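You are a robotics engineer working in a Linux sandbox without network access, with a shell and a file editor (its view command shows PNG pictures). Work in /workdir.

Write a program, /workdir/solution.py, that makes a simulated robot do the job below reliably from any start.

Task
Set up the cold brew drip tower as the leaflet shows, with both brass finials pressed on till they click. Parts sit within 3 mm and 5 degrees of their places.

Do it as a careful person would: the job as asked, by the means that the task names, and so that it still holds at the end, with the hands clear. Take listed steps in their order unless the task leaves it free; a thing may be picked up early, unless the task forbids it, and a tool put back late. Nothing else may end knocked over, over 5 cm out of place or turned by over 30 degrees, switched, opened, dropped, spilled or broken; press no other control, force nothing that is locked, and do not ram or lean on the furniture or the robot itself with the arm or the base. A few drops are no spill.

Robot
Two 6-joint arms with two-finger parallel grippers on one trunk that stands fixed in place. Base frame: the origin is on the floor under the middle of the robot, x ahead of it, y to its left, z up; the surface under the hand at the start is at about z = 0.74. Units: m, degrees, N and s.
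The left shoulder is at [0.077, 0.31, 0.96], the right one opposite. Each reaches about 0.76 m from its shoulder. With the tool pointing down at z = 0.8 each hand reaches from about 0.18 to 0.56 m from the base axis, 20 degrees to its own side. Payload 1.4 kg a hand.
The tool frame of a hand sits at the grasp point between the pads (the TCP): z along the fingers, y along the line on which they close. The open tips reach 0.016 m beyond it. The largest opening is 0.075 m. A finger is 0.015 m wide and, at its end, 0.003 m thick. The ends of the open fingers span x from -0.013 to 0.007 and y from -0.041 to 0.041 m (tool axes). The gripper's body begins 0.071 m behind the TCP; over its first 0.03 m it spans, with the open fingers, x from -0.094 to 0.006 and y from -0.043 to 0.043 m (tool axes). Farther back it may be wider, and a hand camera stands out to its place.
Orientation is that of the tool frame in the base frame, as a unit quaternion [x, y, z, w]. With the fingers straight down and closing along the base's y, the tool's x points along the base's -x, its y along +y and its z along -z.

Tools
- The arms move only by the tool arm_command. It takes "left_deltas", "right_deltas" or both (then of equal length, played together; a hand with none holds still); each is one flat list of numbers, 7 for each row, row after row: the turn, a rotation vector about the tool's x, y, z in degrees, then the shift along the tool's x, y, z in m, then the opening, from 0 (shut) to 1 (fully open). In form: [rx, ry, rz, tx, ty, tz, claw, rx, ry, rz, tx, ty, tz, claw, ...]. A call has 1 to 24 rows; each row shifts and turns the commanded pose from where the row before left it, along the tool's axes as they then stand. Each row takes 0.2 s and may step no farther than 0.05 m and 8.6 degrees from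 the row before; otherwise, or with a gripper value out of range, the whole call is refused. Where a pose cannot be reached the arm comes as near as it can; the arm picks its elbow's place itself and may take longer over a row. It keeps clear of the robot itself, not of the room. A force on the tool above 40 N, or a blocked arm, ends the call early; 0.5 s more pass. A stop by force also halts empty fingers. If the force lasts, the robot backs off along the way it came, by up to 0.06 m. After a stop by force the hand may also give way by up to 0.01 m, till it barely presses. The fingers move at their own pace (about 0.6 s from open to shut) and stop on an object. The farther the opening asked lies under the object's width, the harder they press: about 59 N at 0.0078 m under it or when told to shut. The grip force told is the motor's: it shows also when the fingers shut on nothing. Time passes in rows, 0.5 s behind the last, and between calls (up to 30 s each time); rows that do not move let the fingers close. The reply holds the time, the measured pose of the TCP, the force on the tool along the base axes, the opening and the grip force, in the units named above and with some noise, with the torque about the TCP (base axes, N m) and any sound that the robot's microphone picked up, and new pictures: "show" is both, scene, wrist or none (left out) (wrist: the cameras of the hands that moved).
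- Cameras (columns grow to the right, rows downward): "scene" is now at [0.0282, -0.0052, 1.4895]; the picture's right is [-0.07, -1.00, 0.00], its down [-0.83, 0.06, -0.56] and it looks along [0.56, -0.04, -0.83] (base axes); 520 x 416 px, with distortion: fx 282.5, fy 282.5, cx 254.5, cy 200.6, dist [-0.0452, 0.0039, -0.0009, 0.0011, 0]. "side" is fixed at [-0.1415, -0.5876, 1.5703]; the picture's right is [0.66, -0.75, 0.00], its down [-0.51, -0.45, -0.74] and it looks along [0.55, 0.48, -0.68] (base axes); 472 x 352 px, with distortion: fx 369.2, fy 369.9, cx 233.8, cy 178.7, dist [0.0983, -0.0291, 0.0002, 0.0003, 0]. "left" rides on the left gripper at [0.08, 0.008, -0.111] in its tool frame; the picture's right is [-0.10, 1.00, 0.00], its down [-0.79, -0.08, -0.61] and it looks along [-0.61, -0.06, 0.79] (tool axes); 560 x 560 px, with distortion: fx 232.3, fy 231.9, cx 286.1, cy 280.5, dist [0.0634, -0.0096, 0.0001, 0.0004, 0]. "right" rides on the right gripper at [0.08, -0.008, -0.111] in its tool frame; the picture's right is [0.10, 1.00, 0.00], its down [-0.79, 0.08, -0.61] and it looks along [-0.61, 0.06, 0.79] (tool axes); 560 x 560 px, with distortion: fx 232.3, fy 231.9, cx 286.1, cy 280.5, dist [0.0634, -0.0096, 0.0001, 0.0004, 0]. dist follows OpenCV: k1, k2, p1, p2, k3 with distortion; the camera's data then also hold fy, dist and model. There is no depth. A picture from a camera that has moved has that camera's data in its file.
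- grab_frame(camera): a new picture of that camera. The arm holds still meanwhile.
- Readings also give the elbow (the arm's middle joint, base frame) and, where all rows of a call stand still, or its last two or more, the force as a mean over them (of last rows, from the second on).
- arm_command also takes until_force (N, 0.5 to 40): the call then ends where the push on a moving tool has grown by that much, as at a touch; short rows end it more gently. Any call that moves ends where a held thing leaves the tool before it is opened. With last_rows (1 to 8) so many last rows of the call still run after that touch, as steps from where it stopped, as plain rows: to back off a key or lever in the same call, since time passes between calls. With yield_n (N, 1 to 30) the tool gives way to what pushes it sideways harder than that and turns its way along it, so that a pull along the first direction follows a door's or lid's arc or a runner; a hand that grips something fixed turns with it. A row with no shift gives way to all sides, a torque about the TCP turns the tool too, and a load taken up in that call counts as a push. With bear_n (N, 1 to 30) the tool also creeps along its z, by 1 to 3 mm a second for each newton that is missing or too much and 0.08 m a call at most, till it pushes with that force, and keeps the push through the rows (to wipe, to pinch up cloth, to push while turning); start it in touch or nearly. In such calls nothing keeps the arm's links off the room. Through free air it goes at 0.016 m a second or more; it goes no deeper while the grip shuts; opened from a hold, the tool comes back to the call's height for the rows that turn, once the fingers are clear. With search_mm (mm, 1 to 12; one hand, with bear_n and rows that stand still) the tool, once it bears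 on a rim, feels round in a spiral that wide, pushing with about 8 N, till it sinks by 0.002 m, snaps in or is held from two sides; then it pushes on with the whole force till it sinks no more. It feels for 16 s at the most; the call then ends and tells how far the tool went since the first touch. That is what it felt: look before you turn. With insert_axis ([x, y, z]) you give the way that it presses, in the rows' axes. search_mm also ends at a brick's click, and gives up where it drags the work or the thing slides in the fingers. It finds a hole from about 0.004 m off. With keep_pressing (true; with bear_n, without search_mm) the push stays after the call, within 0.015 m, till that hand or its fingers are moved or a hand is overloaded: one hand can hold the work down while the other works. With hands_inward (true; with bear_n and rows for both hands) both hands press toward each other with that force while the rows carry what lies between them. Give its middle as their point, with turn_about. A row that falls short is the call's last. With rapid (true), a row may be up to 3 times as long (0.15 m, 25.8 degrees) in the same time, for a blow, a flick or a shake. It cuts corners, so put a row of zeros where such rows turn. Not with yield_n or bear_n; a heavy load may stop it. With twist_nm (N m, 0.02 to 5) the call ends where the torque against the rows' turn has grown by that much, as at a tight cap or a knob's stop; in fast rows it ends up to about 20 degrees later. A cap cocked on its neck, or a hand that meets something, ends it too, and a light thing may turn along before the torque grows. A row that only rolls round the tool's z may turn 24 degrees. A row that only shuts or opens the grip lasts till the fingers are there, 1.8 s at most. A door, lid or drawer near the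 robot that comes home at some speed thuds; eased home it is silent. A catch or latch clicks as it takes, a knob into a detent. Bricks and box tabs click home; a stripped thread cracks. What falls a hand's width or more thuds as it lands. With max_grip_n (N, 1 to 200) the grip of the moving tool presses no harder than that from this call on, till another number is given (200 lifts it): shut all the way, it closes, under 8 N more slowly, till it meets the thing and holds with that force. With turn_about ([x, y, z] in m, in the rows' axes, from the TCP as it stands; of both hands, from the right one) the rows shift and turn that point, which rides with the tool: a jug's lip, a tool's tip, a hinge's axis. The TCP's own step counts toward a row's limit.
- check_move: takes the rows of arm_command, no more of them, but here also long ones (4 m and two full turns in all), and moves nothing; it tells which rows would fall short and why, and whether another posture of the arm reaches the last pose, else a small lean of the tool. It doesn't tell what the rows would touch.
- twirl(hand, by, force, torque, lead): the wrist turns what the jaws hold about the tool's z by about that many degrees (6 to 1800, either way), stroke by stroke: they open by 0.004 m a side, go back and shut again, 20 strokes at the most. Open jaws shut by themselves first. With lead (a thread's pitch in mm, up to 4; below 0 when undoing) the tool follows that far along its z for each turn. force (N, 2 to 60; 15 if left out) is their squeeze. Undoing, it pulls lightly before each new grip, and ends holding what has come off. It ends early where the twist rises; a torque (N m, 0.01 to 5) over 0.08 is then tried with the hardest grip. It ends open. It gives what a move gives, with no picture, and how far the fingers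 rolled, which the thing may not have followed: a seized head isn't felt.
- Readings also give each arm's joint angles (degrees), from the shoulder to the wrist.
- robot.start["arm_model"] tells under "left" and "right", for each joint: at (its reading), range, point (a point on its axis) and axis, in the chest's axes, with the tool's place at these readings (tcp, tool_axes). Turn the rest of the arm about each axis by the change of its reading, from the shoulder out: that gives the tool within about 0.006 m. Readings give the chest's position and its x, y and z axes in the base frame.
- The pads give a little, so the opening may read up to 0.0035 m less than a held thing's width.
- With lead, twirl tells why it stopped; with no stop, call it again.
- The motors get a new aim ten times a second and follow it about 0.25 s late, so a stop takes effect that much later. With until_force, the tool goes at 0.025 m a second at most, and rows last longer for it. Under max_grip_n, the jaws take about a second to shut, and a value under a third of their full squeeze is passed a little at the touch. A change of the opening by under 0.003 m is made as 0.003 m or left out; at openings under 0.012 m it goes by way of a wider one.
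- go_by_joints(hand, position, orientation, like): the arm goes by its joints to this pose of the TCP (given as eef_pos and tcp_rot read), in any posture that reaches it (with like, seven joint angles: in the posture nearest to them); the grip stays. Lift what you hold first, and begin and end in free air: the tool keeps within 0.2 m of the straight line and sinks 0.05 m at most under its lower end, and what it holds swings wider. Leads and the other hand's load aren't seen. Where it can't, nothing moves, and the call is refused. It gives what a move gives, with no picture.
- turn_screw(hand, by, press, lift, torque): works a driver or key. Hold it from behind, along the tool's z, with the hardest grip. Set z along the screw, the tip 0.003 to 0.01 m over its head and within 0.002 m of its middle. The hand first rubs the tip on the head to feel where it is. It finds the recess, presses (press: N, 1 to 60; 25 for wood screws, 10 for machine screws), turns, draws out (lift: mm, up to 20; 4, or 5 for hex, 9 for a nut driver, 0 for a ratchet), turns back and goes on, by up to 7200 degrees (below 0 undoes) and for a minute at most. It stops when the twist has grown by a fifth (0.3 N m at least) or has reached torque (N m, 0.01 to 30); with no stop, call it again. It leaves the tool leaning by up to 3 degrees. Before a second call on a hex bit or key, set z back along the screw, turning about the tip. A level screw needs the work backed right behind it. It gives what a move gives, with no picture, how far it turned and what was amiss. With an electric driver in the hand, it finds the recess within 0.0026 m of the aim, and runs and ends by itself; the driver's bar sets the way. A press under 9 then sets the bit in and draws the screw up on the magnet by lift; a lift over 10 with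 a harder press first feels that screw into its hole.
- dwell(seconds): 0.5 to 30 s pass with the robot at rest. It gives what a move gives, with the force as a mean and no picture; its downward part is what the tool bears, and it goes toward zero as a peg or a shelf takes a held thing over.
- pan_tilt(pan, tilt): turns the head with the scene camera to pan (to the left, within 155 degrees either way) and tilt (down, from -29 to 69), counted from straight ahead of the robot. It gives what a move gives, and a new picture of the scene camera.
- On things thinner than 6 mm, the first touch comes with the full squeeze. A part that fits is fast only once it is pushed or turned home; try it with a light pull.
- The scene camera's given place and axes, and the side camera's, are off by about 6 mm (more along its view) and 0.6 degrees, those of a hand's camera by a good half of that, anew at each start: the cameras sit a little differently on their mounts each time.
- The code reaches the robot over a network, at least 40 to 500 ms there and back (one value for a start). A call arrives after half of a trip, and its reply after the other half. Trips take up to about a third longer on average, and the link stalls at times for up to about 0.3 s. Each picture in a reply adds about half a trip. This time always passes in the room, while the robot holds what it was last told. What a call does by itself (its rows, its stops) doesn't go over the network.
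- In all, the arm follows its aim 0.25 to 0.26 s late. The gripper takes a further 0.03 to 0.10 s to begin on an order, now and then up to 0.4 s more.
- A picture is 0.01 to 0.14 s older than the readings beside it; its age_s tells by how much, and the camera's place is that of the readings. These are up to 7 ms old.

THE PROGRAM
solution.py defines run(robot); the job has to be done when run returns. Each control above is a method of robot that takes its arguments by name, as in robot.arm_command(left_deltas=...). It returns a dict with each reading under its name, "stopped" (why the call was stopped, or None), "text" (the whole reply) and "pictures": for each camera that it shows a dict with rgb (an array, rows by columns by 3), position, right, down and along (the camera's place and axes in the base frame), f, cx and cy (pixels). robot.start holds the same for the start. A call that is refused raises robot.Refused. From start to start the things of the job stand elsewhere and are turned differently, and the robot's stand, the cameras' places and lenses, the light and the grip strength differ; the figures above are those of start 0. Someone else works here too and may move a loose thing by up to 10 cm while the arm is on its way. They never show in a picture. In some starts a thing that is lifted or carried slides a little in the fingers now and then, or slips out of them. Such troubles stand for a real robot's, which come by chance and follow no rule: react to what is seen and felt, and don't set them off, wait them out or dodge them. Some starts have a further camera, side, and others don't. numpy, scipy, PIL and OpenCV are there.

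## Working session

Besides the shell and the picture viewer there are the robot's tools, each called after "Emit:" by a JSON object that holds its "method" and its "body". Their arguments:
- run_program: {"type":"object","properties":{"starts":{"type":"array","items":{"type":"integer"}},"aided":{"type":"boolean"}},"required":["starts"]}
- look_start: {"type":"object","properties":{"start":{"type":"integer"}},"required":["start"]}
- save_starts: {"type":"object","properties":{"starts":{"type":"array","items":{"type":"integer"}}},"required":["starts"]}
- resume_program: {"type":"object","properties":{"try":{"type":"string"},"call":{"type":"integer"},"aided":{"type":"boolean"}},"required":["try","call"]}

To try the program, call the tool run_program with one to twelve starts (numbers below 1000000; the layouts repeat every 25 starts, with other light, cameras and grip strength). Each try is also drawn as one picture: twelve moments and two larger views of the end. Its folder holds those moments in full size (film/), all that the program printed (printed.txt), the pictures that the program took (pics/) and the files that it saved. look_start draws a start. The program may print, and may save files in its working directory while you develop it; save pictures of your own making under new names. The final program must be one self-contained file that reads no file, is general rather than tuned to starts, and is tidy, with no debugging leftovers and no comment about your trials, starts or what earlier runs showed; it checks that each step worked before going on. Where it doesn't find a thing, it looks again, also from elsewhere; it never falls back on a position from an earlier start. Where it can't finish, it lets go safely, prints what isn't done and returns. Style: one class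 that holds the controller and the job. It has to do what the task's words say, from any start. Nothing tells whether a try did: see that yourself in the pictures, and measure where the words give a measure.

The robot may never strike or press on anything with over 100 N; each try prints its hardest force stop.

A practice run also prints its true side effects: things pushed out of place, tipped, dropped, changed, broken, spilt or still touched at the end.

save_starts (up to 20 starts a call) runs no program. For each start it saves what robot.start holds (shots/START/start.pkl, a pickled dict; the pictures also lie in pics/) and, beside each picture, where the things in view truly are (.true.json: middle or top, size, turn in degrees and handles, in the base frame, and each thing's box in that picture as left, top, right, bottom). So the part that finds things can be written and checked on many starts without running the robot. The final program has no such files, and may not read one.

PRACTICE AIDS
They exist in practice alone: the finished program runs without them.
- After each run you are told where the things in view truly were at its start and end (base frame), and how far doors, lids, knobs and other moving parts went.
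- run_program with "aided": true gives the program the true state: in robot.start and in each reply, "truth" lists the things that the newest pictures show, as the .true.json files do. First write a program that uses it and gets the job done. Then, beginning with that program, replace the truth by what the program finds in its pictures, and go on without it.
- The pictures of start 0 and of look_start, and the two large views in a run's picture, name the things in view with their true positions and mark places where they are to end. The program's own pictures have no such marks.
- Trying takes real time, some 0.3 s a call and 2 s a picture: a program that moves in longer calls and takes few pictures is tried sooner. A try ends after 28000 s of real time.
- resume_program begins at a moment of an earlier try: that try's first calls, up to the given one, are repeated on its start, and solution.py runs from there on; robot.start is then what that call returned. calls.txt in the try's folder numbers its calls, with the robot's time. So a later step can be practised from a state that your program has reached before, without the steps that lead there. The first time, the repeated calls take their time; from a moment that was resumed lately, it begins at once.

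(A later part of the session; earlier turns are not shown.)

```bash
cd /workdir; cat dev/main.py
```

```text
"""Sets up the cold brew drip tower.

Every thing on the table has a known shape. Its place is found by laying that shape's edges over the
pictures; the same fit tells where the hand truly is, and how a part sits between the fingers.
Shapes are written in mm, everything else is in m and radians unless it says otherwise.
"""
from types import SimpleNamespace

import cv2
import numpy as np
from scipy.spatial.transform import Rotation

MM = 1e-3
DEG = np.pi / 180
UP = np.array([0.0, 0.0, 1.0])
TABLE = 0.74
HANDS = ("left", "right")


# ---------------------------------------------------------------- poses

def pose(p=(0, 0, 0), R=None):
    T = np.eye(4)
    T[:3, 3] = p
    if R is not None:
        T[:3, :3] = R
    return T


def turn(vector):
    return cv2.Rodrigues(np.asarray(vector, float))[0]


def inv(T):
    return pose(-T[:3, :3].T @ T[:3, 3], T[:3, :3].T)


def apply(T, points):
    return np.asarray(points) @ T[:3, :3].T + T[:3, 3]


def exp6(twist):
    return pose(twist[:3], turn(twist[3:]))


def log6(T):
    return np.r_[T[:3, 3], Rotation.from_matrix(T[:3, :3]).as_rotvec()]


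def adjoint(T):
    """Carries a small twist from the frame T into the frame that T is given in."""
    R = T[:3, :3]
    return np.block([[R, np.cross(T[:3, 3], R.T).T], [np.zeros((3, 3)), R]])


def shifted(T, offset):
    return pose(T[:3, 3] + offset, T[:3, :3])


def between(A, B, share):
    twist = log6(inv(A) @ B)
    return A @ exp6(twist * share)


def spread(xy, z, tilt, yaw):
    """How far a pose may be off, from mm and degrees."""
    return np.diag([xy * MM, xy * MM, z * MM, tilt * DEG, tilt * DEG, yaw * DEG])


def heading_of(T):
    return np.arctan2(-T[0, 1], T[1, 1])


def tilt_of(T):
    return np.arccos(np.clip(T[2, 2], -1, 1))


def tool_axes(heading, pitch):
    """Fingers leaning by pitch from straight down toward heading, closing along a level line."""
    return turn(UP * heading) @ turn([0, -pitch, 0]) @ np.diag([-1.0, 1.0, -1.0])


def node(name, local, parent=None, shape=None, **more):
    return SimpleNamespace(name=name, local=local, parent=parent, shape=shape, **more)


def world(n):
    return n.local if n.parent is None else world(n.parent) @ n.local


def lineage(n):
    return [] if n is None else [n.name] + lineage(n.parent)


def attach(n, parent):
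    T = world(n)
    n.parent = parent
    n.local = T if parent is None else inv(world(parent)) @ T


# ---------------------------------------------------------------- shapes

# Where a level outline shows as an edge: on the side near the eye or far from it, as the top or bottom
# edge of a wall, only from above or below, or only as the part of a top that stands against what is behind.
NEAR, FAR, TOP, BOTTOM, ABOVE, BELOW, SKYLINE, ALWAYS = range(8)


def circle(r, y=0, x=0, n=48):
    angle = np.arange(n) * 2 * np.pi / n
    return np.c_[np.cos(angle), np.sin(angle)] * r + [x, y]


def hull(*discs):
    points = np.vstack([circle(r, y, x, 96) for x, y, r in discs])
    return cv2.convexHull(points.astype(np.float32))[:, 0].astype(float)


def rounded(length, width, r):
    return hull(*[(i * (length / 2 - r), j * (width / 2 - r), r) for i in (-1, 1) for j in (-1, 1)])


def make_shape(loops=(), flanks=(), cones=(), glass=(), slabs=(), wire=()):
    """loops: level outlines (outline, z, where seen). flanks: round walls whose sides show as edges.
    cones, glass: the round solids (r0, z0, r1, z1, x, y). slabs: flat solids (outline, z0, z1, hole).
    wire: a line that always shows."""
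    rows = []
    for line, z, seen in loops:
        line = np.vstack([line, line[:1]])
        run = np.r_[0, np.cumsum(np.linalg.norm(np.diff(line, axis=0), axis=1))]
        n = int(max(24, run[-1]))
        at = (np.arange(n) + 0.5) * run[-1] / n
        xy = np.c_[np.interp(at, run, line[:, 0]), np.interp(at, run, line[:, 1])]
        along = np.roll(xy, -1, 0) - np.roll(xy, 1, 0)
        along /= np.linalg.norm(along, axis=1)[:, None]
        rows.append(np.c_[xy, np.full(n, z), along, np.zeros(n), np.full(n, run[-1] / n), np.full(n, seen)])
    for a, b in zip(wire[:-1], wire[1:]):
        length = np.linalg.norm(b - a)
        n = int(2 * length)
        at = (np.arange(n)[:, None] + 0.5) / n
        rows.append(np.c_[a + at * (b - a), np.tile([*(b - a) / length, length / n, ALWAYS], (n, 1))])
    rows = np.vstack(rows)
    flanks, cones, glass = [[np.array(c + (0,) * (6 - len(c))) * MM for c in group]
                            for group in (flanks, cones, glass)]
    planes = []
    for line, z0, z1, hole in slabs:
        line = cv2.approxPolyDP(line.astype(np.float32), 0.6, True)[:, 0].astype(float)
        side = np.roll(line, -1, 0) - line
        normal = np.c_[side[:, 1], -side[:, 0], np.zeros(len(side))] / np.linalg.norm(side, axis=1)[:, None]
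        reach = np.r_[np.sum(normal[:, :2] * line, 1), z1, -z0] - 0.5
        planes.append((np.vstack([normal, UP, -UP]), reach * MM, hole * MM))
    skin = [rows[::12, :3] * MM]
    for r0, z0, r1, z1, x, y in cones + glass:
        for t in np.linspace(0, 1, int((z1 - z0) / 0.015) + 2):
            skin.append(np.c_[circle(r0 + t * (r1 - r0), y, x, 10), np.full(10, z0 + t * (z1 - z0))])
    skin = np.vstack(skin)
    centre = (skin.min(0) + skin.max(0)) / 2
    return SimpleNamespace(points=rows[:, :3] * MM, along=rows[:, 3:6], length=rows[:, 6] * MM, seen=rows[:, 7],
                           flanks=flanks, cones=cones, glass=glass, slabs=planes, skin=skin, centre=centre,
                           radius=np.linalg.norm(skin - centre, axis=1).max() + 0.004)


def pillar_shape(h):
    return make_shape(
        loops=[(circle(11.85), 0.1, BOTTOM), (circle(12.1), 12, NEAR), (circle(11.9), h - 0.15, TOP),
               (circle(3.6), h + 21.65, SKYLINE)],
        flanks=[(11.85, 0, 11.85, h), (4.88, h, 4.88, h + 20)], cones=[(12, 0, 12, h), (5, h, 5, h + 21)])


PEGS = (-75, 75)
PLATE = hull((0, 0, 42), *[(0, y, 17) for y in PEGS])
SHAPES = {
    "base": make_shape(
        loops=[(rounded(123.4, 198.4, 3), 2.7, NEAR), (rounded(123.9, 198.9, 3), 20.8, FAR), (circle(40.9), 21.8, NEAR),
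               (circle(38.6), 29, FAR), (circle(41), 28.7, NEAR), (circle(36.7), 22, FAR)]
        + [(circle(4.8, y), 22, NEAR) for y in PEGS] + [(circle(3.4, y), 35.9, SKYLINE) for y in PEGS],
        flanks=[(4.85, 22, 4.85, 34, 0, y) for y in PEGS], cones=[(5, 22, 5, 35, 0, y) for y in PEGS],
        slabs=[(rounded(123, 198, 3), 3, 21, 0)]),
    "frame tray": make_shape(
        loops=[(rounded(297.4, 257.4, 12), 0, NEAR), (rounded(300, 260, 12), 9.1, FAR)],
        slabs=[(rounded(297, 257, 12), 0, 4, 0)]),
    "glass tray": make_shape(
        loops=[(rounded(258.1, 258.1, 12), 0.8, NEAR), (rounded(260, 260, 12), 9.8, FAR),
               (circle(31.8, 75, 75), 3.9, NEAR)],
        flanks=[(31.8, 4, 31.8, 44, 75, 75)], cones=[(32, 4, 32, 44, 75, 75)],
        slabs=[(rounded(258, 258, 12), 0, 4, 0)]),
    "long pillar": pillar_shape(115),
    "short pillar": pillar_shape(90),
    "plate": make_shape(
        loops=[(PLATE, 0, BOTTOM), (PLATE, 10, TOP), (circle(26.15), 10, ABOVE), (circle(26.2), 0.15, FAR),
               (circle(26.15), 0, BELOW)] + [(circle(5.4, y), 10, ABOVE) for y in PEGS],
        slabs=[(PLATE, 0, 10, 26)]),
    "carafe": make_shape(
        loops=[(circle(36.4), 4.35, NEAR), (circle(23.1), 62.9, NEAR), (circle(23.2), 79.75, NEAR),
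               (circle(20.8), 85.3, SKYLINE)],
        flanks=[(23.2, 63, 23.2, 79), (35.9, 4, 35.9, 38)],
        glass=[(36, 0, 36, 42), (36, 42, 22, 62), (23, 62, 23, 85)]),
    "grounds chamber": make_shape(
        loops=[(circle(24.8), 2.6, NEAR), (circle(29.65), 47.85, NEAR), (circle(29.55), 56.6, NEAR),
               (circle(29.4), 59.5, SKYLINE)],
        flanks=[(29.6, 48, 29.6, 56), (29.2, 27, 29.2, 48), (25.5, 3, 25.5, 22)],
        glass=[(25, 0, 25, 24), (29, 24, 29, 60)]),
    "water chamber": make_shape(
        loops=[(circle(23.8), 20.9, NEAR), (circle(29.5), 102.85, NEAR), (circle(29.4), 111.6, NEAR),
               (circle(29), 114.6, SKYLINE)],
        flanks=[(29.5, 103, 29.5, 111), (28.8, 42, 28.8, 103), (25.2, 23, 25.2, 34)],
        glass=[(2, 0, 7, 20), (25, 20, 25, 38), (29, 38, 29, 115)]),
    "filter": make_shape(
        loops=[(circle(21.1), 3.8, ABOVE), (circle(6.3), 62.3, BOTTOM), (circle(6.5), 78.4, SKYLINE)],
        flanks=[(7.35, 64, 7.35, 77), (1.85, 4, 1.85, 62)], cones=[(7, 63, 7, 79), (21, 0, 21, 3.5)]),
    "lid": make_shape(
        loops=[(circle(23.8), 0, BOTTOM), (circle(29.6), 7.5, BOTTOM), (circle(29.7), 13.3, SKYLINE),
               (circle(8.6), 14.8, NEAR), (circle(7.3), 32.7, SKYLINE)],
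        flanks=[(8.75, 15, 8.75, 31)], cones=[(8.6, 15, 8.6, 32), (30, 8, 30, 13), (24, 0, 24, 8)]),
    "finial": make_shape(
        loops=[(circle(10.9), 0, BOTTOM), (circle(3.8), 28.65, SKYLINE)],
        flanks=[(10.85, 0, 10.85, 17), (11.1, 17, 9.7, 23.5), (9.6, 23.5, 6.2, 27.2)],
        cones=[(11, 0, 11, 18), (11, 18, 6, 28)]),
}
FINGER_OUTLINE = np.array([(-36.9, 0, -29.1), (-7.2, 0, 13.9), (5.3, 0, 14.7), (6.3, 2.4, 14.4),
                           (6.5, 7.15, -12.7), (7.9, 22.6, -54.1)])
FINGER_CORNERS = np.array([(-7, 0, 15), (6, 0, 15), (-7, 3, 15), (6, 3, 15), (7, 0, -62), (7, 27, -62),
                           (8, 23, -53), (-58, 0, -58), (-58, 26, -58)]) * MM

# The parts as they come in their trays: kind, tray, place in the tray.
KIT = [("long pillar", "frame tray", (115, 90, 4)), ("long pillar", "frame tray", (115, 30, 4)),
       ("short pillar", "frame tray", (115, -30, 4)), ("short pillar", "frame tray", (115, -90, 4)),
       ("plate", "frame tray", (-95, 0, 16)), ("plate", "frame tray", (20, 0, 16)),
       ("carafe", "glass tray", (75, -45, 4)), ("grounds chamber", "glass tray", (-20, 80, 4)),
       ("filter", "glass tray", (-20, -5, 4)), ("water chamber", "glass tray", (75, 75, 6)),
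       ("lid", "glass tray", (-20, -88, 4)), ("finial", "glass tray", (-95, 40, 4)),
       ("finial", "glass tray", (-95, -40, 4))]

# The leaflet's steps: kind, the place of its foot on the base (y, z), the height at which its foot meets the
# seat's mouth or tip, and the earlier steps whose parts make that seat.
STEPS = [SimpleNamespace(kind=kind, y=y * MM, z=z * MM, entry=entry * MM, on=on) for kind, y, z, entry, on in [
    ("carafe", 0, 22, 29, []), ("long pillar", -75, 22, 36, []), ("long pillar", 75, 22, 36, []),
    ("plate", 0, 137, 159, [1, 2]), ("grounds chamber", 0, 121, 145, [3]), ("filter", 0, 125, 181, [4]),
    ("short pillar", -75, 147, 159, [1]), ("short pillar", 75, 147, 159, [2]), ("plate", 0, 237, 259, [6, 7]),
    ("finial", 75, 247, 259, [7]), ("finial", -75, 247, 259, [6]), ("water chamber", 0, 209, 224, [8]),
    ("lid", 0, 317, 324, [11])]]


def handling(width, heights, ahead, pitch, gap, play, rise=25, hover=18):
    """width: across the grip. heights: of the grip above the foot, best first. ahead: of the grip from the TCP.
    pitch: the best lean of the fingers (degrees). gap: opening to come by. play: of the part in its seat.
    rise: lift that frees it from its tray. hover: height over the seat's mouth at which it arrives."""
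    return SimpleNamespace(width=width * MM, heights=np.array(heights) * MM, ahead=ahead * MM, pitch=pitch * DEG,
                           gap=gap * MM, play=play, rise=rise * MM, hover=hover * MM)


HANDLING = {
    "carafe": handling(46, [74], 5, 40, 72, 0.8),
    "long pillar": handling(24, [70, 85], 0, 45, 46, 0.4),
    "short pillar": handling(24, [58, 70], 0, 45, 46, 0.6),
    "plate": handling(67, [5.5], 5, 30, 75, 0.6, hover=12),
    "grounds chamber": handling(59, [50], 0, 40, 75, 0.9),
    "filter": handling(14, [71], 7, 40, 36, 1.2),
    "finial": handling(22, [13], 7, 45, 44, 0.7),
    "water chamber": handling(59, [100], 0, 50, 75, 1.0, rise=50, hover=34),
    "lid": handling(17, [26.5], 7, 40, 40, 1.2),
}


def visible_edges(shape, eye):
    """Points, directions and lengths of the edges that face an eye given in the shape's frame."""
    sight = eye - shape.points
    facing = (sight[:, 0] * shape.along[:, 1] - sight[:, 1] * shape.along[:, 0]) \
        / np.linalg.norm(sight[:, :2], axis=1).clip(1e-6)
    above = sight[:, 2] > 0
    shows = np.choose(shape.seen.astype(int), [
        facing > 0.05, (facing < -0.05) & above, above | (facing > 0), ~above | (facing > 0), above, ~above,
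        (facing < 0) == above, True])
    points, along, length = [shape.points[shows]], [shape.along[shows]], [shape.length[shows]]
    for r0, z0, r1, z1, x, y in shape.flanks:
        e = eye - [x, y, 0]
        graze = (r0 + (r1 - r0) * (e[2] - z0) / (z1 - z0)) / max(np.hypot(*e[:2]), 1e-6)
        if abs(graze) >= 1:
            continue
        size = np.hypot(r1 - r0, z1 - z0)
        n = int(max(2, size / MM))
        at = (np.arange(n)[:, None] + 0.5) / n
        for side in (-1, 1):
            angle = np.arctan2(e[1], e[0]) + side * np.arccos(graze)
            out = np.array([np.cos(angle), np.sin(angle), 0])
            a, b = out * r0 + [x, y, z0], out * r1 + [x, y, z1]
            points.append(a + at * (b - a))
            along.append(np.tile(side * (b - a) / size, (n, 1)))
            length.append(np.full(n, size / n))
    return np.concatenate(points), np.concatenate(along), np.concatenate(length)


def hidden_by(shape, eye, points, own):
    """Which points the shape hides from the eye, all in the shape's frame."""
    ray = points - eye
    end = 1 - MM / np.linalg.norm(ray, axis=1)
    rise = np.where(np.abs(ray[:, 2]) < 1e-9, 1e-9, ray[:, 2])
    hidden = np.zeros(len(points), bool)
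    grow = -0.4 * MM if own else 0.0
    for r0, z0, r1, z1, x, y in shape.cones + ([] if own else shape.glass):
        a, b = (z0 - grow - eye[2]) / rise, (z1 + grow - eye[2]) / rise
        first, last = np.maximum(np.minimum(a, b), 0), np.minimum(np.maximum(a, b), end)
        slope = (r1 - r0) / (z1 - z0)
        r, dr, e = r0 + grow + slope * (eye[2] - z0), slope * rise, eye[:2] - [x, y]
        A, B, C = ray[:, 0] ** 2 + ray[:, 1] ** 2 - dr ** 2, ray[:, :2] @ e - r * dr, e @ e - r * r
        nearest = np.clip(-B / np.where(np.abs(A) < 1e-12, 1e-12, A), first, last)
        hidden |= (first < last) & (np.minimum.reduce([A * t * t + 2 * B * t + C for t in (first, last, nearest)]) < 0)
    for normals, reach, hole in shape.slabs:
        speed = ray @ normals.T
        speed = np.where(np.abs(speed) < 1e-9, 1e-9, speed)
        t = (reach - normals @ eye) / speed
        first = np.where(speed < 0, t, 0).max(1).clip(0)
        last = np.minimum(np.where(speed > 0, t, 1).min(1), end)
        widest = np.maximum(*[np.linalg.norm(eye[:2] + u[:, None] * ray[:, :2], axis=1) for u in (first, last)])
        hidden |= (first < last) & (widest > hole + 0.3 * MM)
    return hidden


def distance_to(shape, points):
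    """Distance of points in the shape's frame from its solids; below zero inside."""
    best = np.full(points.shape[:-1], np.inf)
    height = points[..., 2]
    parts = []
< truncated lines 323-357 >
...["f"], picture.get("fy", picture["f"])]),
        middle=np.array([picture["cx"], picture["cy"]]), dist=np.asarray(picture.get("dist", np.zeros(5)), float),
        free=np.ones((height, width), np.uint8), responses={})


def camera_pose(picture):
    u, _, v = np.linalg.svd(np.c_[picture["right"], picture["down"], picture["along"]])
    return pose(picture["position"], u @ v)


def pixels(view, points):
    """Pixels of points in the camera's frame."""
    depth = np.maximum(points[..., 2], 1e-3)
    x, y = points[..., 0] / depth, points[..., 1] / depth
    k1, k2, p1, p2, k3 = view.dist
    r2 = x * x + y * y
    q = np.minimum(r2, 3.5)
    gain = 1 + q * (k1 + q * (k2 + q * k3))
    return np.stack([x * gain + 2 * p1 * x * y + p2 * (r2 + 2 * x * x),
                     y * gain + p1 * (r2 + 2 * y * y) + 2 * p2 * x * y], -1) * view.focal + view.middle


def usable(view, uv):
    """Whether pixels lie in the picture and clear of the robot, and their whole-number places."""
    inside = (uv[..., 0] > 3) & (uv[..., 0] < view.size[0] - 4) & (uv[..., 1] > 3) & (uv[..., 1] < view.size[1] - 4)
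    whole = np.where(inside[..., None], uv, 0).round().astype(int)
    return inside & (view.free[whole[..., 1], whole[..., 0]] > 0), whole


def mask_own_gripper(view, opening):
    blocked = np.zeros_like(view.free)
    solids = [(FINGER_CORNERS + [0, opening / 2, 0]) * [1, side, 1] for side in (-1, 1)]
    half = max(0.043, opening / 2 + 0.027)
    solids.append([(x, y, z) for x in (0.008, -0.094) for y in (-half, half) for z in (-0.061, -0.11)])
    solids.append([(x, y, z) for x in (-0.012, -0.07) for y in (-0.03, 0.03) for z in (-0.1, -0.17)])
    for corners in solids:
        uv = pixels(view, apply(inv(view.camera.local), corners)).clip(-2000, 2000)
        cv2.fillConvexPoly(blocked, cv2.convexHull(uv.round().astype(np.int32)), 1)
    view.free = 1 - cv2.dilate(blocked, np.ones((5, 5), np.uint8))


def edge_samples(view, things, blockers, spacing):
    """For each thing, evenly spaced points on those of its edges that the picture should show."""
    camera = world(view.camera)
    eye = camera[:3, 3]
    solids = [(b, world(b)) for b in blockers]
    found = []
    for thing in things:
        T = world(thing)
        points, along, length = visible_edges(thing.shape, apply(inv(T), eye))
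        M = inv(camera) @ T
        seen = apply(M, points)
        uv = pixels(view, seen)
        step = pixels(view, seen + along @ M[:3, :3].T * 1e-4) - uv
        speed = np.linalg.norm(step, axis=1).clip(1e-9)
        count = np.floor(np.cumsum(np.minimum(speed * length / 1e-4 / spacing, 1)))
        keep = np.flatnonzero((np.diff(count, prepend=0) > 0) & (seen[:, 2] > 0.02) & usable(view, uv)[0])
        places = apply(T, points[keep])
        rays = (places - eye) / np.linalg.norm(places - eye, axis=1)[:, None]
        clear = np.ones(len(keep), bool)
        for blocker, B in solids:
            centre = apply(B, blocker.shape.centre) - eye
            near = clear & (centre @ centre - (rays @ centre) ** 2 < blocker.shape.radius ** 2)
            if near.any():
                back = inv(B)
                clear[near] = ~hidden_by(blocker.shape, apply(back, eye), apply(back, places[near]), blocker is thing)
        keep = keep[clear]
        if len(keep):
            found.append(SimpleNamespace(view=view, thing=thing, points=points[keep], along=along[keep], uv=uv[keep],
                                         normal=np.c_[-step[keep, 1], step[keep, 0]] / speed[keep, None]))
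    return found


def find_edges(samples, reach):
    """Notes the colour steps across each sample: how far off they lie and how clear they are."""
    offsets = np.arange(-reach - 2, reach + 2.01, 0.5)
    across = samples.uv[:, None] + offsets[:, None] * samples.normal[:, None]
    aside = samples.normal[:, None, ::-1] * [1, -1]
    colours = sum(cv2.remap(samples.view.image, (across + k * aside).astype(np.float32), None, cv2.INTER_CUBIC,
                            borderMode=cv2.BORDER_REPLICATE) for k in (-1.2, 0, 1.2)) / 3
    colours = (colours[:, :-2] + 2 * colours[:, 1:-1] + colours[:, 2:]) / 4
    step = np.linalg.norm(colours[:, 3:] - colours[:, :-3], axis=2) / 1.5
    level = (colours[:, 4:-1] + colours[:, 1:-4]).mean(2) / 2
    a, b, c = step[:, :-2], step[:, 1:-1], step[:, 2:]
    contrast = b / (2.5 + 0.03 * level)
    peak = (b > a) & (b >= c) & (contrast > 0.7)
    samples.offsets = np.where(peak, offsets[3:-4] + 0.25 + 0.25 * (a - c) / np.minimum(a - 2 * b + c, -1e-6), 0)
    samples.clarity = np.where(peak, contrast ** 2 / (contrast ** 2 + 4), 0)


def edge_equations(samples, loose, scale):
    """Misfit of the samples in pixels, its weights, and how it changes with each loose node."""
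    view = samples.view
    places = apply(world(samples.thing), samples.points)
    camera = world(view.camera)
    seen = apply(inv(camera), places)
    uv = pixels(view, seen)
    misfit = samples.offsets - np.sum((uv - samples.uv) * samples.normal, 1)[:, None]
    likely = samples.clarity * np.exp(-0.5 * (misfit / scale) ** 2)
    best = np.arange(len(uv)), likely.argmax(1)
    samples.match = likely[best]
    weight = likely[best] / (likely.sum(1) + 0.15) * np.sqrt(samples.clarity[best]) / max(scale, 0.7) ** 2
    pull = np.stack([np.sum((pixels(view, seen + 1e-5 * axis) - uv) * samples.normal, 1) / 1e-5
                     for axis in np.eye(3)], 1) @ camera[:3, :3].T
    moved, moving = lineage(samples.thing), lineage(view.camera)
    columns, slopes = [], []
    for k, (n, leeway, _) in enumerate(loose):
        sign = (n.name in moved) - (n.name in moving)
        if sign:
            T = world(n)
            slopes.append(sign * np.c_[pull @ T[:3, :3], np.cross(places - T[:3, 3], pull) @ T[:3, :3]] @ leeway)
            columns += range(6 * k, 6 * k + 6)
    return misfit[best], weight, columns, np.hstack(slopes) if slopes else np.zeros((len(uv), 0))


def fit(views, things, loose, blockers=None, scales=(3, 2, 1.3, 0.9)):
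    """Moves the loose nodes (node, leeway, expected pose) till the things' edges lie on the pictures' edges.
    Returns each thing's match (0 to 1) with its number of samples, and each loose node's covariance."""
    leeways = [np.linalg.inv(leeway + 1e-8 * np.eye(6)) for _, leeway, _ in loose]
    for scale in scales:
        groups = [s for view in views for s in edge_samples(view, things, blockers or things, 3.0)]
        for samples in groups:
            find_edges(samples, np.ceil(2.5 * scale + 1))
        for _ in range(3):
            H = np.eye(6 * len(loose))
            g = -np.concatenate([back @ log6(inv(expected) @ n.local) for (n, _, expected), back in zip(loose, leeways)])
            for samples in groups:
                misfit, weight, columns, slopes = edge_equations(samples, loose, scale)
                H[np.ix_(columns, columns)] += slopes.T @ (slopes * weight[:, None])
                g[columns] += slopes.T @ (weight * misfit)
            step = np.linalg.solve(H, g).reshape(-1, 6)
            for (n, leeway, _), change in zip(loose, step):
                n.local = n.local @ exp6(leeway @ change)
    result = SimpleNamespace(match={}, count={}, doubt={}, groups=groups)
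    for thing in things:
        matches = np.concatenate([s.match for s in groups if s.thing is thing] + [[]])
        result.count[thing.name] = len(matches)
        result.match[thing.name] = matches.sum() / max(len(matches), 1)
    result.total = sum(result.match[name] * count for name, count in result.count.items())
    result.mean = mean_match(result, things)
    covariance = np.linalg.inv(H)
    for k, (n, leeway, _) in enumerate(loose):
        result.doubt[n.name] = leeway @ covariance[6 * k:6 * k + 6, 6 * k:6 * k + 6] @ leeway.T
    return result


def mean_match(result, things):
    counts = [result.count[thing.name] for thing in things]
    return np.dot(counts, [result.match[thing.name] for thing in things]) / max(sum(counts), 1)


def edge_response(view, blur):
    """For twelve directions, how near each pixel is to an edge across that direction."""
    if blur not in view.responses:
        smooth = cv2.GaussianBlur(np.log(view.image + 40), (0, 0), 0.9)
        gx, gy = cv2.Sobel(smooth, -1, 1, 0) / 8, cv2.Sobel(smooth, -1, 0, 1) / 8
        xx, xy, yy = (gx * gx).sum(2), (gx * gy).sum(2), (gy * gy).sum(2)
        angle = 0.5 * np.arctan2(2 * xy, xx - yy)
        strength = (xx + yy) / (xx + yy + 0.06 ** 2) * view.free
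        disc = cv2.getStructuringElement(cv2.MORPH_ELLIPSE, (2 * blur + 1, 2 * blur + 1))
        view.responses[blur] = np.stack([
            cv2.GaussianBlur(cv2.dilate(strength * np.cos(angle - k * np.pi / 12) ** 16, disc), (0, 0), 0.6 * blur)
            for k in range(12)])
    return view.responses[blur]


def guesses(view, things, n, leeway, tries=2000, keep=4, blur=3):
    """The poses of a node, within its leeway, at which the things' edges agree best with the picture."""
    groups = edge_samples(view, things, things, 6.0)
    if not groups:
        return [n.local]
    T = world(n)
    ends = [np.vstack([apply(inv(T) @ world(s.thing), s.points + reach * s.along) for s in groups])
            for reach in (0, 1e-3)]
    chosen = np.linspace(0, len(ends[0]) - 1, min(len(ends[0]), 250)).astype(int)
    ends = np.stack(ends)[:, None, chosen]
    response = edge_response(view, blur)
    to_camera = inv(world(view.camera)) @ T
    moves_camera = n.name in lineage(view.camera)

    def agreement(draws):
        twist = draws @ leeway.T
        R = Rotation.from_rotvec(twist[:, 3:]).as_matrix()
        moved = (ends - twist[:, None, :3]) @ R if moves_camera else ends @ R.transpose(0, 2, 1) + twist[:, None, :3]
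        uv, beside = pixels(view, apply(to_camera, moved))
        way = beside - uv
        bins = np.round(np.arctan2(way[..., 0], -way[..., 1]) * 12 / np.pi).astype(int) % 12
        good, whole = usable(view, uv)
        return np.where(good, response[bins, whole[..., 1], whole[..., 0]], 0.15).mean(1) - 0.002 * (draws ** 2).sum(1)

    random = np.random.default_rng(0)
    used = np.abs(leeway).sum(0) > 1e-6
    draws = random.normal(size=(tries, 6)) * used
    draws[0] = 0
    scores = np.concatenate([agreement(part) for part in np.array_split(draws, tries // 1000 + 1)])
    for shrink in (0.25, 0.1, 0.04):
        best = draws[np.argsort(-scores)[:30]]
        draws = np.vstack([best, np.repeat(best, 15, 0) + random.normal(size=(450, 6)) * used * shrink])
        scores = agreement(draws)
    distinct = []
    for draw in draws[np.argsort(-scores)[:150]]:
        if all(np.linalg.norm(draw - other) > 0.3 for other in distinct):
            distinct.append(draw)
    return [n.local @ exp6(leeway @ draw) for draw in distinct[:keep]]


def locate(view, things, n, leeway, blockers=None, **search):
    """Puts a node at the pose that fits best of all within its leeway."""
    expected, best = n.local, None
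    for guess in guesses(view, things, n, leeway, **search):
        n.local = guess
        result = fit([view], things, [(n, 2 * leeway, expected)], blockers, scales=(2.5, 1.5, 0.9))
        result.worth = result.total / (sum(result.count.values()) + 20)
        if best is None or result.worth > best.worth:
            best, best.local = result, n.local
    n.local = best.local
    return best


# ---------------------------------------------------------------- the arms

JOINT_LIMITS = np.array([(-148, 148), (-88, 118), (2, 175), (-88, 88), (2, 178), (-118, 118)]) * DEG
JOINT_STIFFNESS = (270, 270, 270, 12, 12, 12)
UPPER_ARM, FOREARM, WRIST, HAND, CRANK, ELBOW_BEND = 0.264, 0.2523, 0.074, 0.166, 0.044, 13.77 * DEG


def side_of(hand):
    return 1 if hand == "left" else -1


def arm_foot(hand):
    return np.array([0.06, 0.3 * side_of(hand), 0.96])


def bearing(hand, point):
    return np.arctan2(*(point - arm_foot(hand))[1::-1])


def posture(hand, T):
    """The arm at a tool pose: a point and the axis of each joint, and the room left to the nearest limit."""
    x, z = T[:3, 0], T[:3, 2]
    wrist = T[:3, 3] - CRANK * x - HAND * z
    swing = bearing(hand, wrist)
    out, across = np.array([np.cos(swing), np.sin(swing), 0]), np.array([-np.sin(swing), np.cos(swing), 0])
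    lean = np.arctan2(z @ out, z[2]) % (2 * np.pi)
    shoulder = arm_foot(hand) + 0.02 * out
    bend = wrist - WRIST * (np.sin(lean) * out + np.cos(lean) * UP)
    r, h = (bend - shoulder) @ out, (bend - shoulder)[2]
    elbow = np.arccos(np.clip((r * r + h * h - UPPER_ARM ** 2 - FOREARM ** 2) / (2 * UPPER_ARM * FOREARM), -1, 1))
    lift = np.arctan2(r, h) - np.arctan2(FOREARM * np.sin(elbow), UPPER_ARM + FOREARM * np.cos(elbow))
    yaw_axis = np.cos(lean) * out - np.sin(lean) * UP
    roll = np.arctan2(x @ np.cross(z, yaw_axis), x @ yaw_axis)
    angles = np.array([swing, lift, elbow + ELBOW_BEND, lean - lift - elbow - ELBOW_BEND,
                       np.arccos(np.clip(z @ across, -1, 1)), roll])
    room = min(np.min(angles - JOINT_LIMITS[:, 0]), np.min(JOINT_LIMITS[:, 1] - angles),
               (UPPER_ARM + FOREARM - np.hypot(r, h)) * DEG / (2 * MM))
    points = [arm_foot(hand), shoulder, shoulder + UPPER_ARM * (np.sin(lift) * out + np.cos(lift) * UP), bend,
              wrist, wrist]
    return SimpleNamespace(points=np.array(points), axes=np.array([UP, across, across, across, yaw_axis, z]),
                           room=room, across=across)


def leaning(hand, T, force):
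    """The pose to aim at so that the tool, held still at T, pushes with a force."""
    arm, aim = posture(hand, T), T
    for point, axis, stiffness in list(zip(arm.points, arm.axes, JOINT_STIFFNESS))[::-1]:
        R = turn(axis * (np.cross(axis, T[:3, 3] - point) @ force) / stiffness)
        aim = pose(point - R @ point, R) @ aim
    return aim


def error_terms(hand, T):
    """How the true tool pose may differ from a reading T, one column for each cause at its usual size:
    joint zeros, sag under weight, a shift of the measured room, and the camera's mount."""
    arm = posture(hand, T)
    R, p = T[:3, :3], T[:3, 3]
    joints = np.r_[(np.cross(arm.axes, p - arm.points) @ R).T, (arm.axes @ R).T]
    weights = [(10, arm.points[1:3].mean(0), 1), (10, arm.points[2:4].mean(0), 2), (5, arm.points[4], 3),
               (7, apply(T, [-0.04, 0, -0.1]), 5)]
    torque = np.array([sum(w * np.cross(UP, at - arm.points[j]) @ arm.axes[j] for w, at, last in weights if last >= j)
                       for j in range(6)])
    room = adjoint(inv(T) @ pose([0.45, 0, TABLE])) @ spread(8, 3, 0.1, 0.6)
    return np.hstack([joints * 2.5 * DEG, joints * torque * 0.15 * DEG, room, spread(1, 1, 0.3, 0.3)])


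LOCAL_ERROR = spread(0.8, 0.8, 0.15, 0.15) ** 2
CHANCE_ERROR = spread(0.5, 0.5, 0.08, 0.08) ** 2


def likeness(A, B):
    """Near 1 for tool poses in which the arm errs alike, falling to 0 with their distance."""
    return np.exp(-np.sum((A[:3, 3] - B[:3, 3]) ** 2) / 0.15 ** 2 - np.sum((A[:3, :3] - B[:3, :3]) ** 2) / 0.7 ** 2)
```

```bash
cd /workdir; sed -n 315,362p dev/main.py
```

```text
    return hidden


def distance_to(shape, points):
    """Distance of points in the shape's frame from its solids; below zero inside."""
    best = np.full(points.shape[:-1], np.inf)
    height = points[..., 2]
    parts = []
    for r0, z0, r1, z1, x, y in shape.cones + shape.glass:
        r = r0 + (r1 - r0) * np.clip((height - z0) / (z1 - z0), 0, 1)
        parts.append((np.hypot(points[..., 0] - x, points[..., 1] - y) - r, np.maximum(z0 - height, height - z1)))
    for normals, reach, hole in shape.slabs:
        beyond = points @ normals.T - reach
        aside = beyond[..., :-2].max(-1)
        if hole:
            aside = np.maximum(aside, hole - np.hypot(points[..., 0], points[..., 1]))
        parts.append((aside, beyond[..., -2:].max(-1)))
    for aside, beyond in parts:
        best = np.minimum(best, np.hypot(aside.clip(0), beyond.clip(0)) + np.maximum(aside, beyond).clip(None, 0))
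    return best


def gripper_balls(opening):
    """The hand as balls in the tool frame (x, y, z, radius): the fingers, and all behind them."""
    fingers = []
    for z in (14, 6, -4, -16, -30, -44, -58):
        back, thick = -7 - 0.7 * (14 - z), np.interp(z, (-54, -13, 15), (23, 7, 2.4))
        for x in np.linspace(back, 6, int((6 - back) / 14) + 2):
            fingers += [(x, side * (opening / MM / 2 + y), z, 1) for side in (-1, 1) for y in (0, thick)]
    half = max(43, opening / MM / 2 + 27) - 8
    body = [(x, y, z, 9) for x in np.linspace(-86, -1, 6) for y in np.linspace(-half, half, 7) for z in (-69, -92)]
    body += [(-44, 0, z, 33) for z in range(-115, -260, -25)] + [(-100, 0, -165, 40), (86, 0, -119, 23)]
    body += [(x, 0, -122, 6) for x in range(0, 70, 10)]
    return np.array(fingers) * MM, np.array(body) * MM


# ---------------------------------------------------------------- pictures

def make_view(picture, camera):
    height, width = picture["rgb"].shape[:2]
    return SimpleNamespace(
        camera=camera, image=picture["rgb"].astype(np.float32), size=np.array([width, height]),
        focal=np.array([picture["f"], picture.get("fy", picture["f"])]),
        middle=np.array([picture["cx"], picture["cy"]]), dist=np.asarray(picture.get("dist", np.zeros(5)), float),
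        free=np.ones((height, width), np.uint8), responses={})


def camera_pose(picture):
```

```bash
cd /workdir; sed -n 1,290p dev/job.py
```

```text
class Trouble(Exception):
    """A step did not go as planned."""


class DripTower:
    """Finds the parts, and stacks them in the leaflet's order."""

    def __init__(self, robot):
        self.robot = robot
        self.state = robot.start
        self.things = {}
        self.parts = []
        self.placed = []
        self.heard = ""
        self.arms = {}
        for hand in HANDS:
            tool = node(hand, self.reading(hand))
            picture = robot.start["pictures"][hand]
            camera = node(hand + " camera", inv(tool.local) @ camera_pose(picture), tool)
            self.arms[hand] = SimpleNamespace(tool=tool, camera=camera, claw=1.0, held=None, lessons=[], model=None,
                                              last=None, parked=False)
            self.find_mount(hand, picture)
            for y in (-0.15, 0.15):
                T = pose([0.42, 0.2 * side_of(hand) + y, 0.88], tool_axes(0, 0.3))
                self.learn(hand, T, np.zeros(6), spread(6, 6, 4, 4) ** 2)

    # ------------------------------------------------------------ where the hands truly are

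    def reading(self, hand):
        return pose(self.state[hand + "_eef_pos"], Rotation.from_quat(self.state[hand + "_tcp_rot"]).as_matrix())

    def opening(self, hand):
        return self.state[hand + "_opening"]

    def find_mount(self, hand, picture):
        """Finds how the camera sits on the hand from the outline of the open fingers."""
        arm = self.arms[hand]
        fingers = [node(f"finger {side}", pose([0, side * self.opening(hand) / 2, 0]), arm.tool,
                        make_shape(wire=FINGER_OUTLINE * [1, side, 1])) for side in (-1, 1)]
        return locate(make_view(picture, arm.camera), fingers, arm.camera, spread(3.5, 3.5, 0.2, 0.2)).mean

    def learn(self, hand, reading, error, doubt):
        """Adds a seen error of the reading to the arm's error model, a Gaussian process."""
        arm = self.arms[hand]
        arm.lessons = arm.lessons[-39:] + [(reading, error_terms(hand, reading), error, doubt + CHANCE_ERROR)]
        readings, terms, errors, doubts = zip(*arm.lessons)
        terms = np.vstack(terms)
        K = terms @ terms.T + np.kron([[likeness(a, b) for a in readings] for b in readings], LOCAL_ERROR)
        for k, doubt in enumerate(doubts):
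            K[6 * k:6 * k + 6, 6 * k:6 * k + 6] += doubt
        back = np.linalg.inv(K)
        arm.model = SimpleNamespace(readings=readings, terms=terms, back=back, weights=back @ np.concatenate(errors))

    def expected_error(self, hand, reading):
        """The error of a reading, as a twist in the tool frame, and its covariance."""
        model = self.arms[hand].model
        terms = error_terms(hand, reading)
        link = terms @ model.terms.T + np.kron([likeness(reading, other) for other in model.readings], LOCAL_ERROR)
        return link @ model.weights, terms @ terms.T + LOCAL_ERROR + CHANCE_ERROR - link @ model.back @ link.T

    def error_at(self, hand, reading):
        """The expected error, with what the newest picture showed beyond it."""
        error, last = self.expected_error(hand, reading)[0], self.arms[hand].last
        return exp6(error if last is None else error + likeness(reading, last[0]) ** 2 * last[1])

    def reading_for(self, hand, true):
        reading = true
        for _ in range(2):
            reading = true @ inv(self.error_at(hand, reading))
        return reading

    def tool(self, hand):
        return self.arms[hand].tool.local

    # ------------------------------------------------------------ moving

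    def row(self, hand, here, there):
        twist = log6(inv(here) @ there)
        return [*twist[3:] / DEG, *twist[:3], self.arms[hand].claw]

    def command(self, hand, rows, **options):
        self.state = self.robot.arm_command(**{hand + "_deltas": np.ravel(rows).tolist()}, **options)
        self.heard += self.state["text"].lower()
        arm = self.arms[hand]
        arm.tool.local = self.reading(hand) @ self.error_at(hand, self.reading(hand))
        return self.state["stopped"]

    def move(self, hand, targets, step=0.03, settle=False, **options):
        """Goes through true tool poses. With settle, the last millimetres always come from above and from the
        same side, which takes up the play of the joints. Returns why it was stopped, if it was."""
        arm = self.arms[hand]
        arm.parked = False
        goals = [self.reading_for(hand, T) for T in targets]
        legs = [(goal, step) for goal in goals]
        if settle:
            aside = shifted(goals[-1], 0.005 * posture(hand, goals[-1]).across * side_of(hand) + 0.006 * UP)
            legs[-1:] = [(aside, step), (aside, step), (goals[-1], 0.002)]
        rows, here = [], self.reading(hand)
        for goal, pace in legs:
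            way = log6(inv(here) @ goal)
            n = int(np.ceil(max(np.linalg.norm(way[:3]) / pace, np.linalg.norm(way[3:]) / (6 * DEG), 1)))
            shares = np.r_[0.4, np.ones(n - 1), 0.45, 0.15] if n > 1 and pace > 0.01 else np.ones(n)
            start = here
            for share in np.cumsum(shares) / shares.sum():
                there = start @ exp6(way * share)
                rows.append(self.row(hand, here, there))
                here = there
        if settle:
            rows.append([0] * 6 + [arm.claw])
        for first in range(0, len(rows), 24):
            stopped = self.command(hand, rows[first:first + 24], **options)
            if stopped:
                return stopped
        return None

    def set_fingers(self, hand, opening, **options):
        arm = self.arms[hand]
        arm.claw = min(opening / 0.075, 1.0)
        self.command(hand, [[0] * 6 + [arm.claw]] * 2, **options)

    def clearance(self, hand, poses, opening, gripped=None, carried=None, ignore=()):
        """How near the hand comes to the table and the things at each of the tool poses. The fingers may touch
        the gripped thing; a carried one (its pose in the tool frame) counts as a part of the hand."""
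        fingers, body = gripper_balls(opening)
        balls = np.vstack([body, fingers])
        if carried is not None:
            skin = apply(carried, gripped.shape.skin)
            balls = np.vstack([balls, np.c_[skin, np.zeros(len(skin))]])
        poses = np.asarray(poses)
        points = balls[:, :3] @ poses[:, :3, :3].transpose(0, 2, 1) + poses[:, None, :3, 3]
        gaps = points[..., 2] - TABLE
        for thing in self.things.values():
            if thing.name in ignore or (thing is gripped and carried is not None):
                continue
            n = len(body) if thing is gripped else len(balls)
            local = apply(inv(world(thing)), points[:, :n])
            near = np.linalg.norm(local - thing.shape.centre, axis=-1) < thing.shape.radius + 0.07
            gaps[:, :n][near] = np.minimum(gaps[:, :n][near], distance_to(thing.shape, local[near]))
        gaps -= balls[:, 3]
        return gaps[:, :len(body)].min(1), gaps[:, len(body):].min(1)

    def room(self, hand, poses):
        """The least room to a joint limit over true tool poses."""
        back = inv(self.error_at(hand, poses[0]))
        return min(posture(hand, T @ back).room for T in poses)

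    def route(self, hand, start, goal, opening, part=None, carried=None):
        """The lowest way from one tool pose to another that stays clear of everything, and its clearance."""
        best = None
        low = min(start[2, 3], goal[2, 3])
        for height in low + np.arange(0, 0.36, 0.02):
            for pulled, climb in ((0, 1), (0.06, 1), (0.06, 0.03), (0.12, 0.03), (0.18, 0.03)):
                tops = [shifted(T, UP * np.clip(height - T[2, 3], 0, climb)) for T in (start, goal)]
                corners = [start, tops[0], tops[1], goal]
                if pulled:
                    middle = between(*tops, 0.5)
                    inward = -turn(UP * bearing(hand, middle[:3, 3]))[:, 0]
                    corners.insert(2, shifted(middle, pulled * inward + max(height - middle[2, 3], 0) * UP))
                path = [between(a, b, share) for a, b in zip(corners, corners[1:])
                        for share in np.linspace(0, 1, int(np.linalg.norm(log6(inv(a) @ b) * [1, 1, 1, .15, .15, .15])
                                                           / 0.015) + 2)]
                if self.room(hand, path[1::2]) < DEG:
                    continue
                gaps = np.minimum(*self.clearance(hand, path, opening, part, carried))
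                ways = [np.linalg.norm([T[:2, 3] - end[:2, 3] for T in path], axis=1) for end in (start, goal)]
                wanted = np.minimum.reduce([0.025 + 0 * gaps] + [
                    min(gap, 0.012) - 0.002 + 0.25 * way for gap, way in zip(gaps[[0, -1]], ways)])
                spare = np.min(gaps - wanted)
                if best is None or spare > best[1]:
                    steps = [b for a, b in zip(corners, corners[1:]) if not np.allclose(a, b, atol=1e-4)]
                    best = steps or [goal], spare
                if spare > 0:
                    return best
        return best or (None, -1.0)

    def travel(self, hand, goal, settle=True):
        arm = self.arms[hand]
        opening = max(self.opening(hand), arm.claw * 0.075)
        way, spare = self.route(hand, self.tool(hand), goal, opening, arm.held, arm.held and arm.held.local)
        if spare < -0.012:
            raise Trouble(f"no clear way for the {hand} hand")
        return self.move(hand, way, 0.025 if arm.held else 0.04, settle)

    def park(self, hand):
        arm = self.arms[hand]
        if not arm.parked:
            goal = pose([0.27, 0.42 * side_of(hand), 1.02], tool_axes(0.3 * side_of(hand), 15 * DEG))
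            self.travel(hand, goal, settle=False)
            arm.parked = True

    # ------------------------------------------------------------ looking

    def survey(self):
        """Finds the base and the trays with their parts, from the head and then with both hands."""
        for hand in HANDS:
            self.move(hand, [shifted(self.tool(hand), UP * max(1.0 - self.tool(hand)[2, 3], 0))])
            self.park(hand)
        picture = self.robot.pan_tilt(pan=0, tilt=55)["pictures"]["scene"]
        head = make_view(picture, node("head", camera_pose(picture)))
        for name, y in (("base", 0), ("frame tray", 0.25), ("glass tray", -0.25)):
            self.things[name] = node(name, pose([0.46, y, TABLE]), None, SHAPES[name], kind=name, home=None,
                                     doubt=spread(4, 0, 0, 1))
        for k, (kind, tray, place) in enumerate(KIT):
            part = node(f"{kind} {k}", pose(np.array(place) * MM), self.things[tray], SHAPES[kind], kind=kind,
                        home=pose(np.array(place) * MM), doubt=spread(0.7, 0.1, 0.1, 0.3))
            self.things[part.name] = part
            self.parts.append(part)
        for name in ("frame tray", "glass tray", "base"):
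            group = [t for t in self.things.values() if name in lineage(t)]
            locate(head, group, self.things[name], spread(90, 0, 0, 9), tries=12000, keep=5)
        things = list(self.things.values())
        fit([head], things, [(head.camera, spread(6, 9, 0.6, 0.6), head.camera.local)]
            + [(t, spread(20, 0, 0, 3), t.local) for t in things if t.parent is None])
        base = world(self.things["base"])[:3, 3]
        for hand in HANDS:
            spot = base + [-0.04, 0.11 * side_of(hand), 0.22]
            self.travel(hand, pose(spot, tool_axes(-0.25 * side_of(hand), 15 * DEG)))
            self.look(hand, search=True)
            self.park(hand)
        for thing in things:
            if thing.parent is None:
                thing.doubt = spread(1, 0, 0, 0.3)

    def hand_view(self, hand):
        reply = self.robot.grab_frame(camera=hand)
        self.heard += reply["text"].lower()
        view = make_view(reply["pictures"][hand], self.arms[hand].camera)
        mask_own_gripper(view, self.opening(hand))
        return view

    def look(self, hand, search=False, settled=True, unsure=(), ignore=(), leeway=None):
        """Takes a picture with a hand, and fits the hand, what it holds and all things to it. unsure lists things
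        with the leeway that they get this time; those under ignore only hide others."""
        arm = self.arms[hand]
        view = self.hand_view(hand)
        reading = self.reading(hand)
        blockers = list(self.things.values())
        things = [t for t in blockers if t.name not in ignore]
        standing = [t for t in things if t is not arm.held]
        doubt = self.expected_error(hand, reading)[1]
        if leeway is None:
            leeway = np.linalg.cholesky(doubt + spread(1.2, 1.2, 0.2, 0.2) ** 2)
        wider = {thing.name: more for thing, more in unsure}
        before = [(n, n.local) for n in things + [arm.tool]]
        loose = [(t, wider.get(t.name, t.doubt), t.local if t.home is None else t.home) for t in things]
        loose.append((arm.tool, 1.5 * leeway, arm.tool.local))
        best = None
        for reach in (leeway, leeway + spread(3, 3, 0.7, 0.7)):
            for n, local in before:
                n.local = local
            if search or best is not None or np.sqrt(np.diag(doubt)[:3].sum()) > 0.002:
                locate(view, standing, arm.tool, reach, blockers, tries=4000 if search or best else 1000, keep=3)
            result = fit([view], things, loose, blockers)
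            result.scene = mean_match(result, standing)
            result.poses = [n.local for n, _ in before]
            if best is None or result.scene > best.scene:
                best = result
            if best.scene > 0.65:
                break
        best.view, best.good = view, best.scene > 0.5
        for (n, local), fitted in zip(before, best.poses):
            n.local = fitted if best.good and (n is arm.tool or self.shows(best, n)) else local
        if best.good:
            error = log6(inv(reading) @ arm.tool.local)
            if settled:
                self.learn(hand, reading, error, 9 * best.doubt[hand])
            arm.last = reading, error - self.expected_error(hand, reading)[0]
        return best

    def shows(self, seen, thing):
        return seen.count[thing.name] >= 6 and seen.match[thing.name] > 0.42

    def check(self, seen, *things):
        if not seen.good:
            raise Trouble("the table does not look as it did")
        for thing in things:
            if seen.count[thing.name] >= 6 and not self.shows(seen, thing):
                raise Trouble(f"the {thing.kind} is not where it should be")

    def check_grip(self, hand):
        part = self.arms[hand].held
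        if abs(self.opening(hand) + 0.001 - HANDLING[part.kind].width) > 0.003:
            raise Trouble(f"the {part.kind} is not in the fingers")

    # ------------------------------------------------------------ planning

    def grip_pose(self, part, T, heading, pitch, height, end=0):
        """The tool pose that grips a part standing at T. A plate is taken between its big hole and one end."""
```

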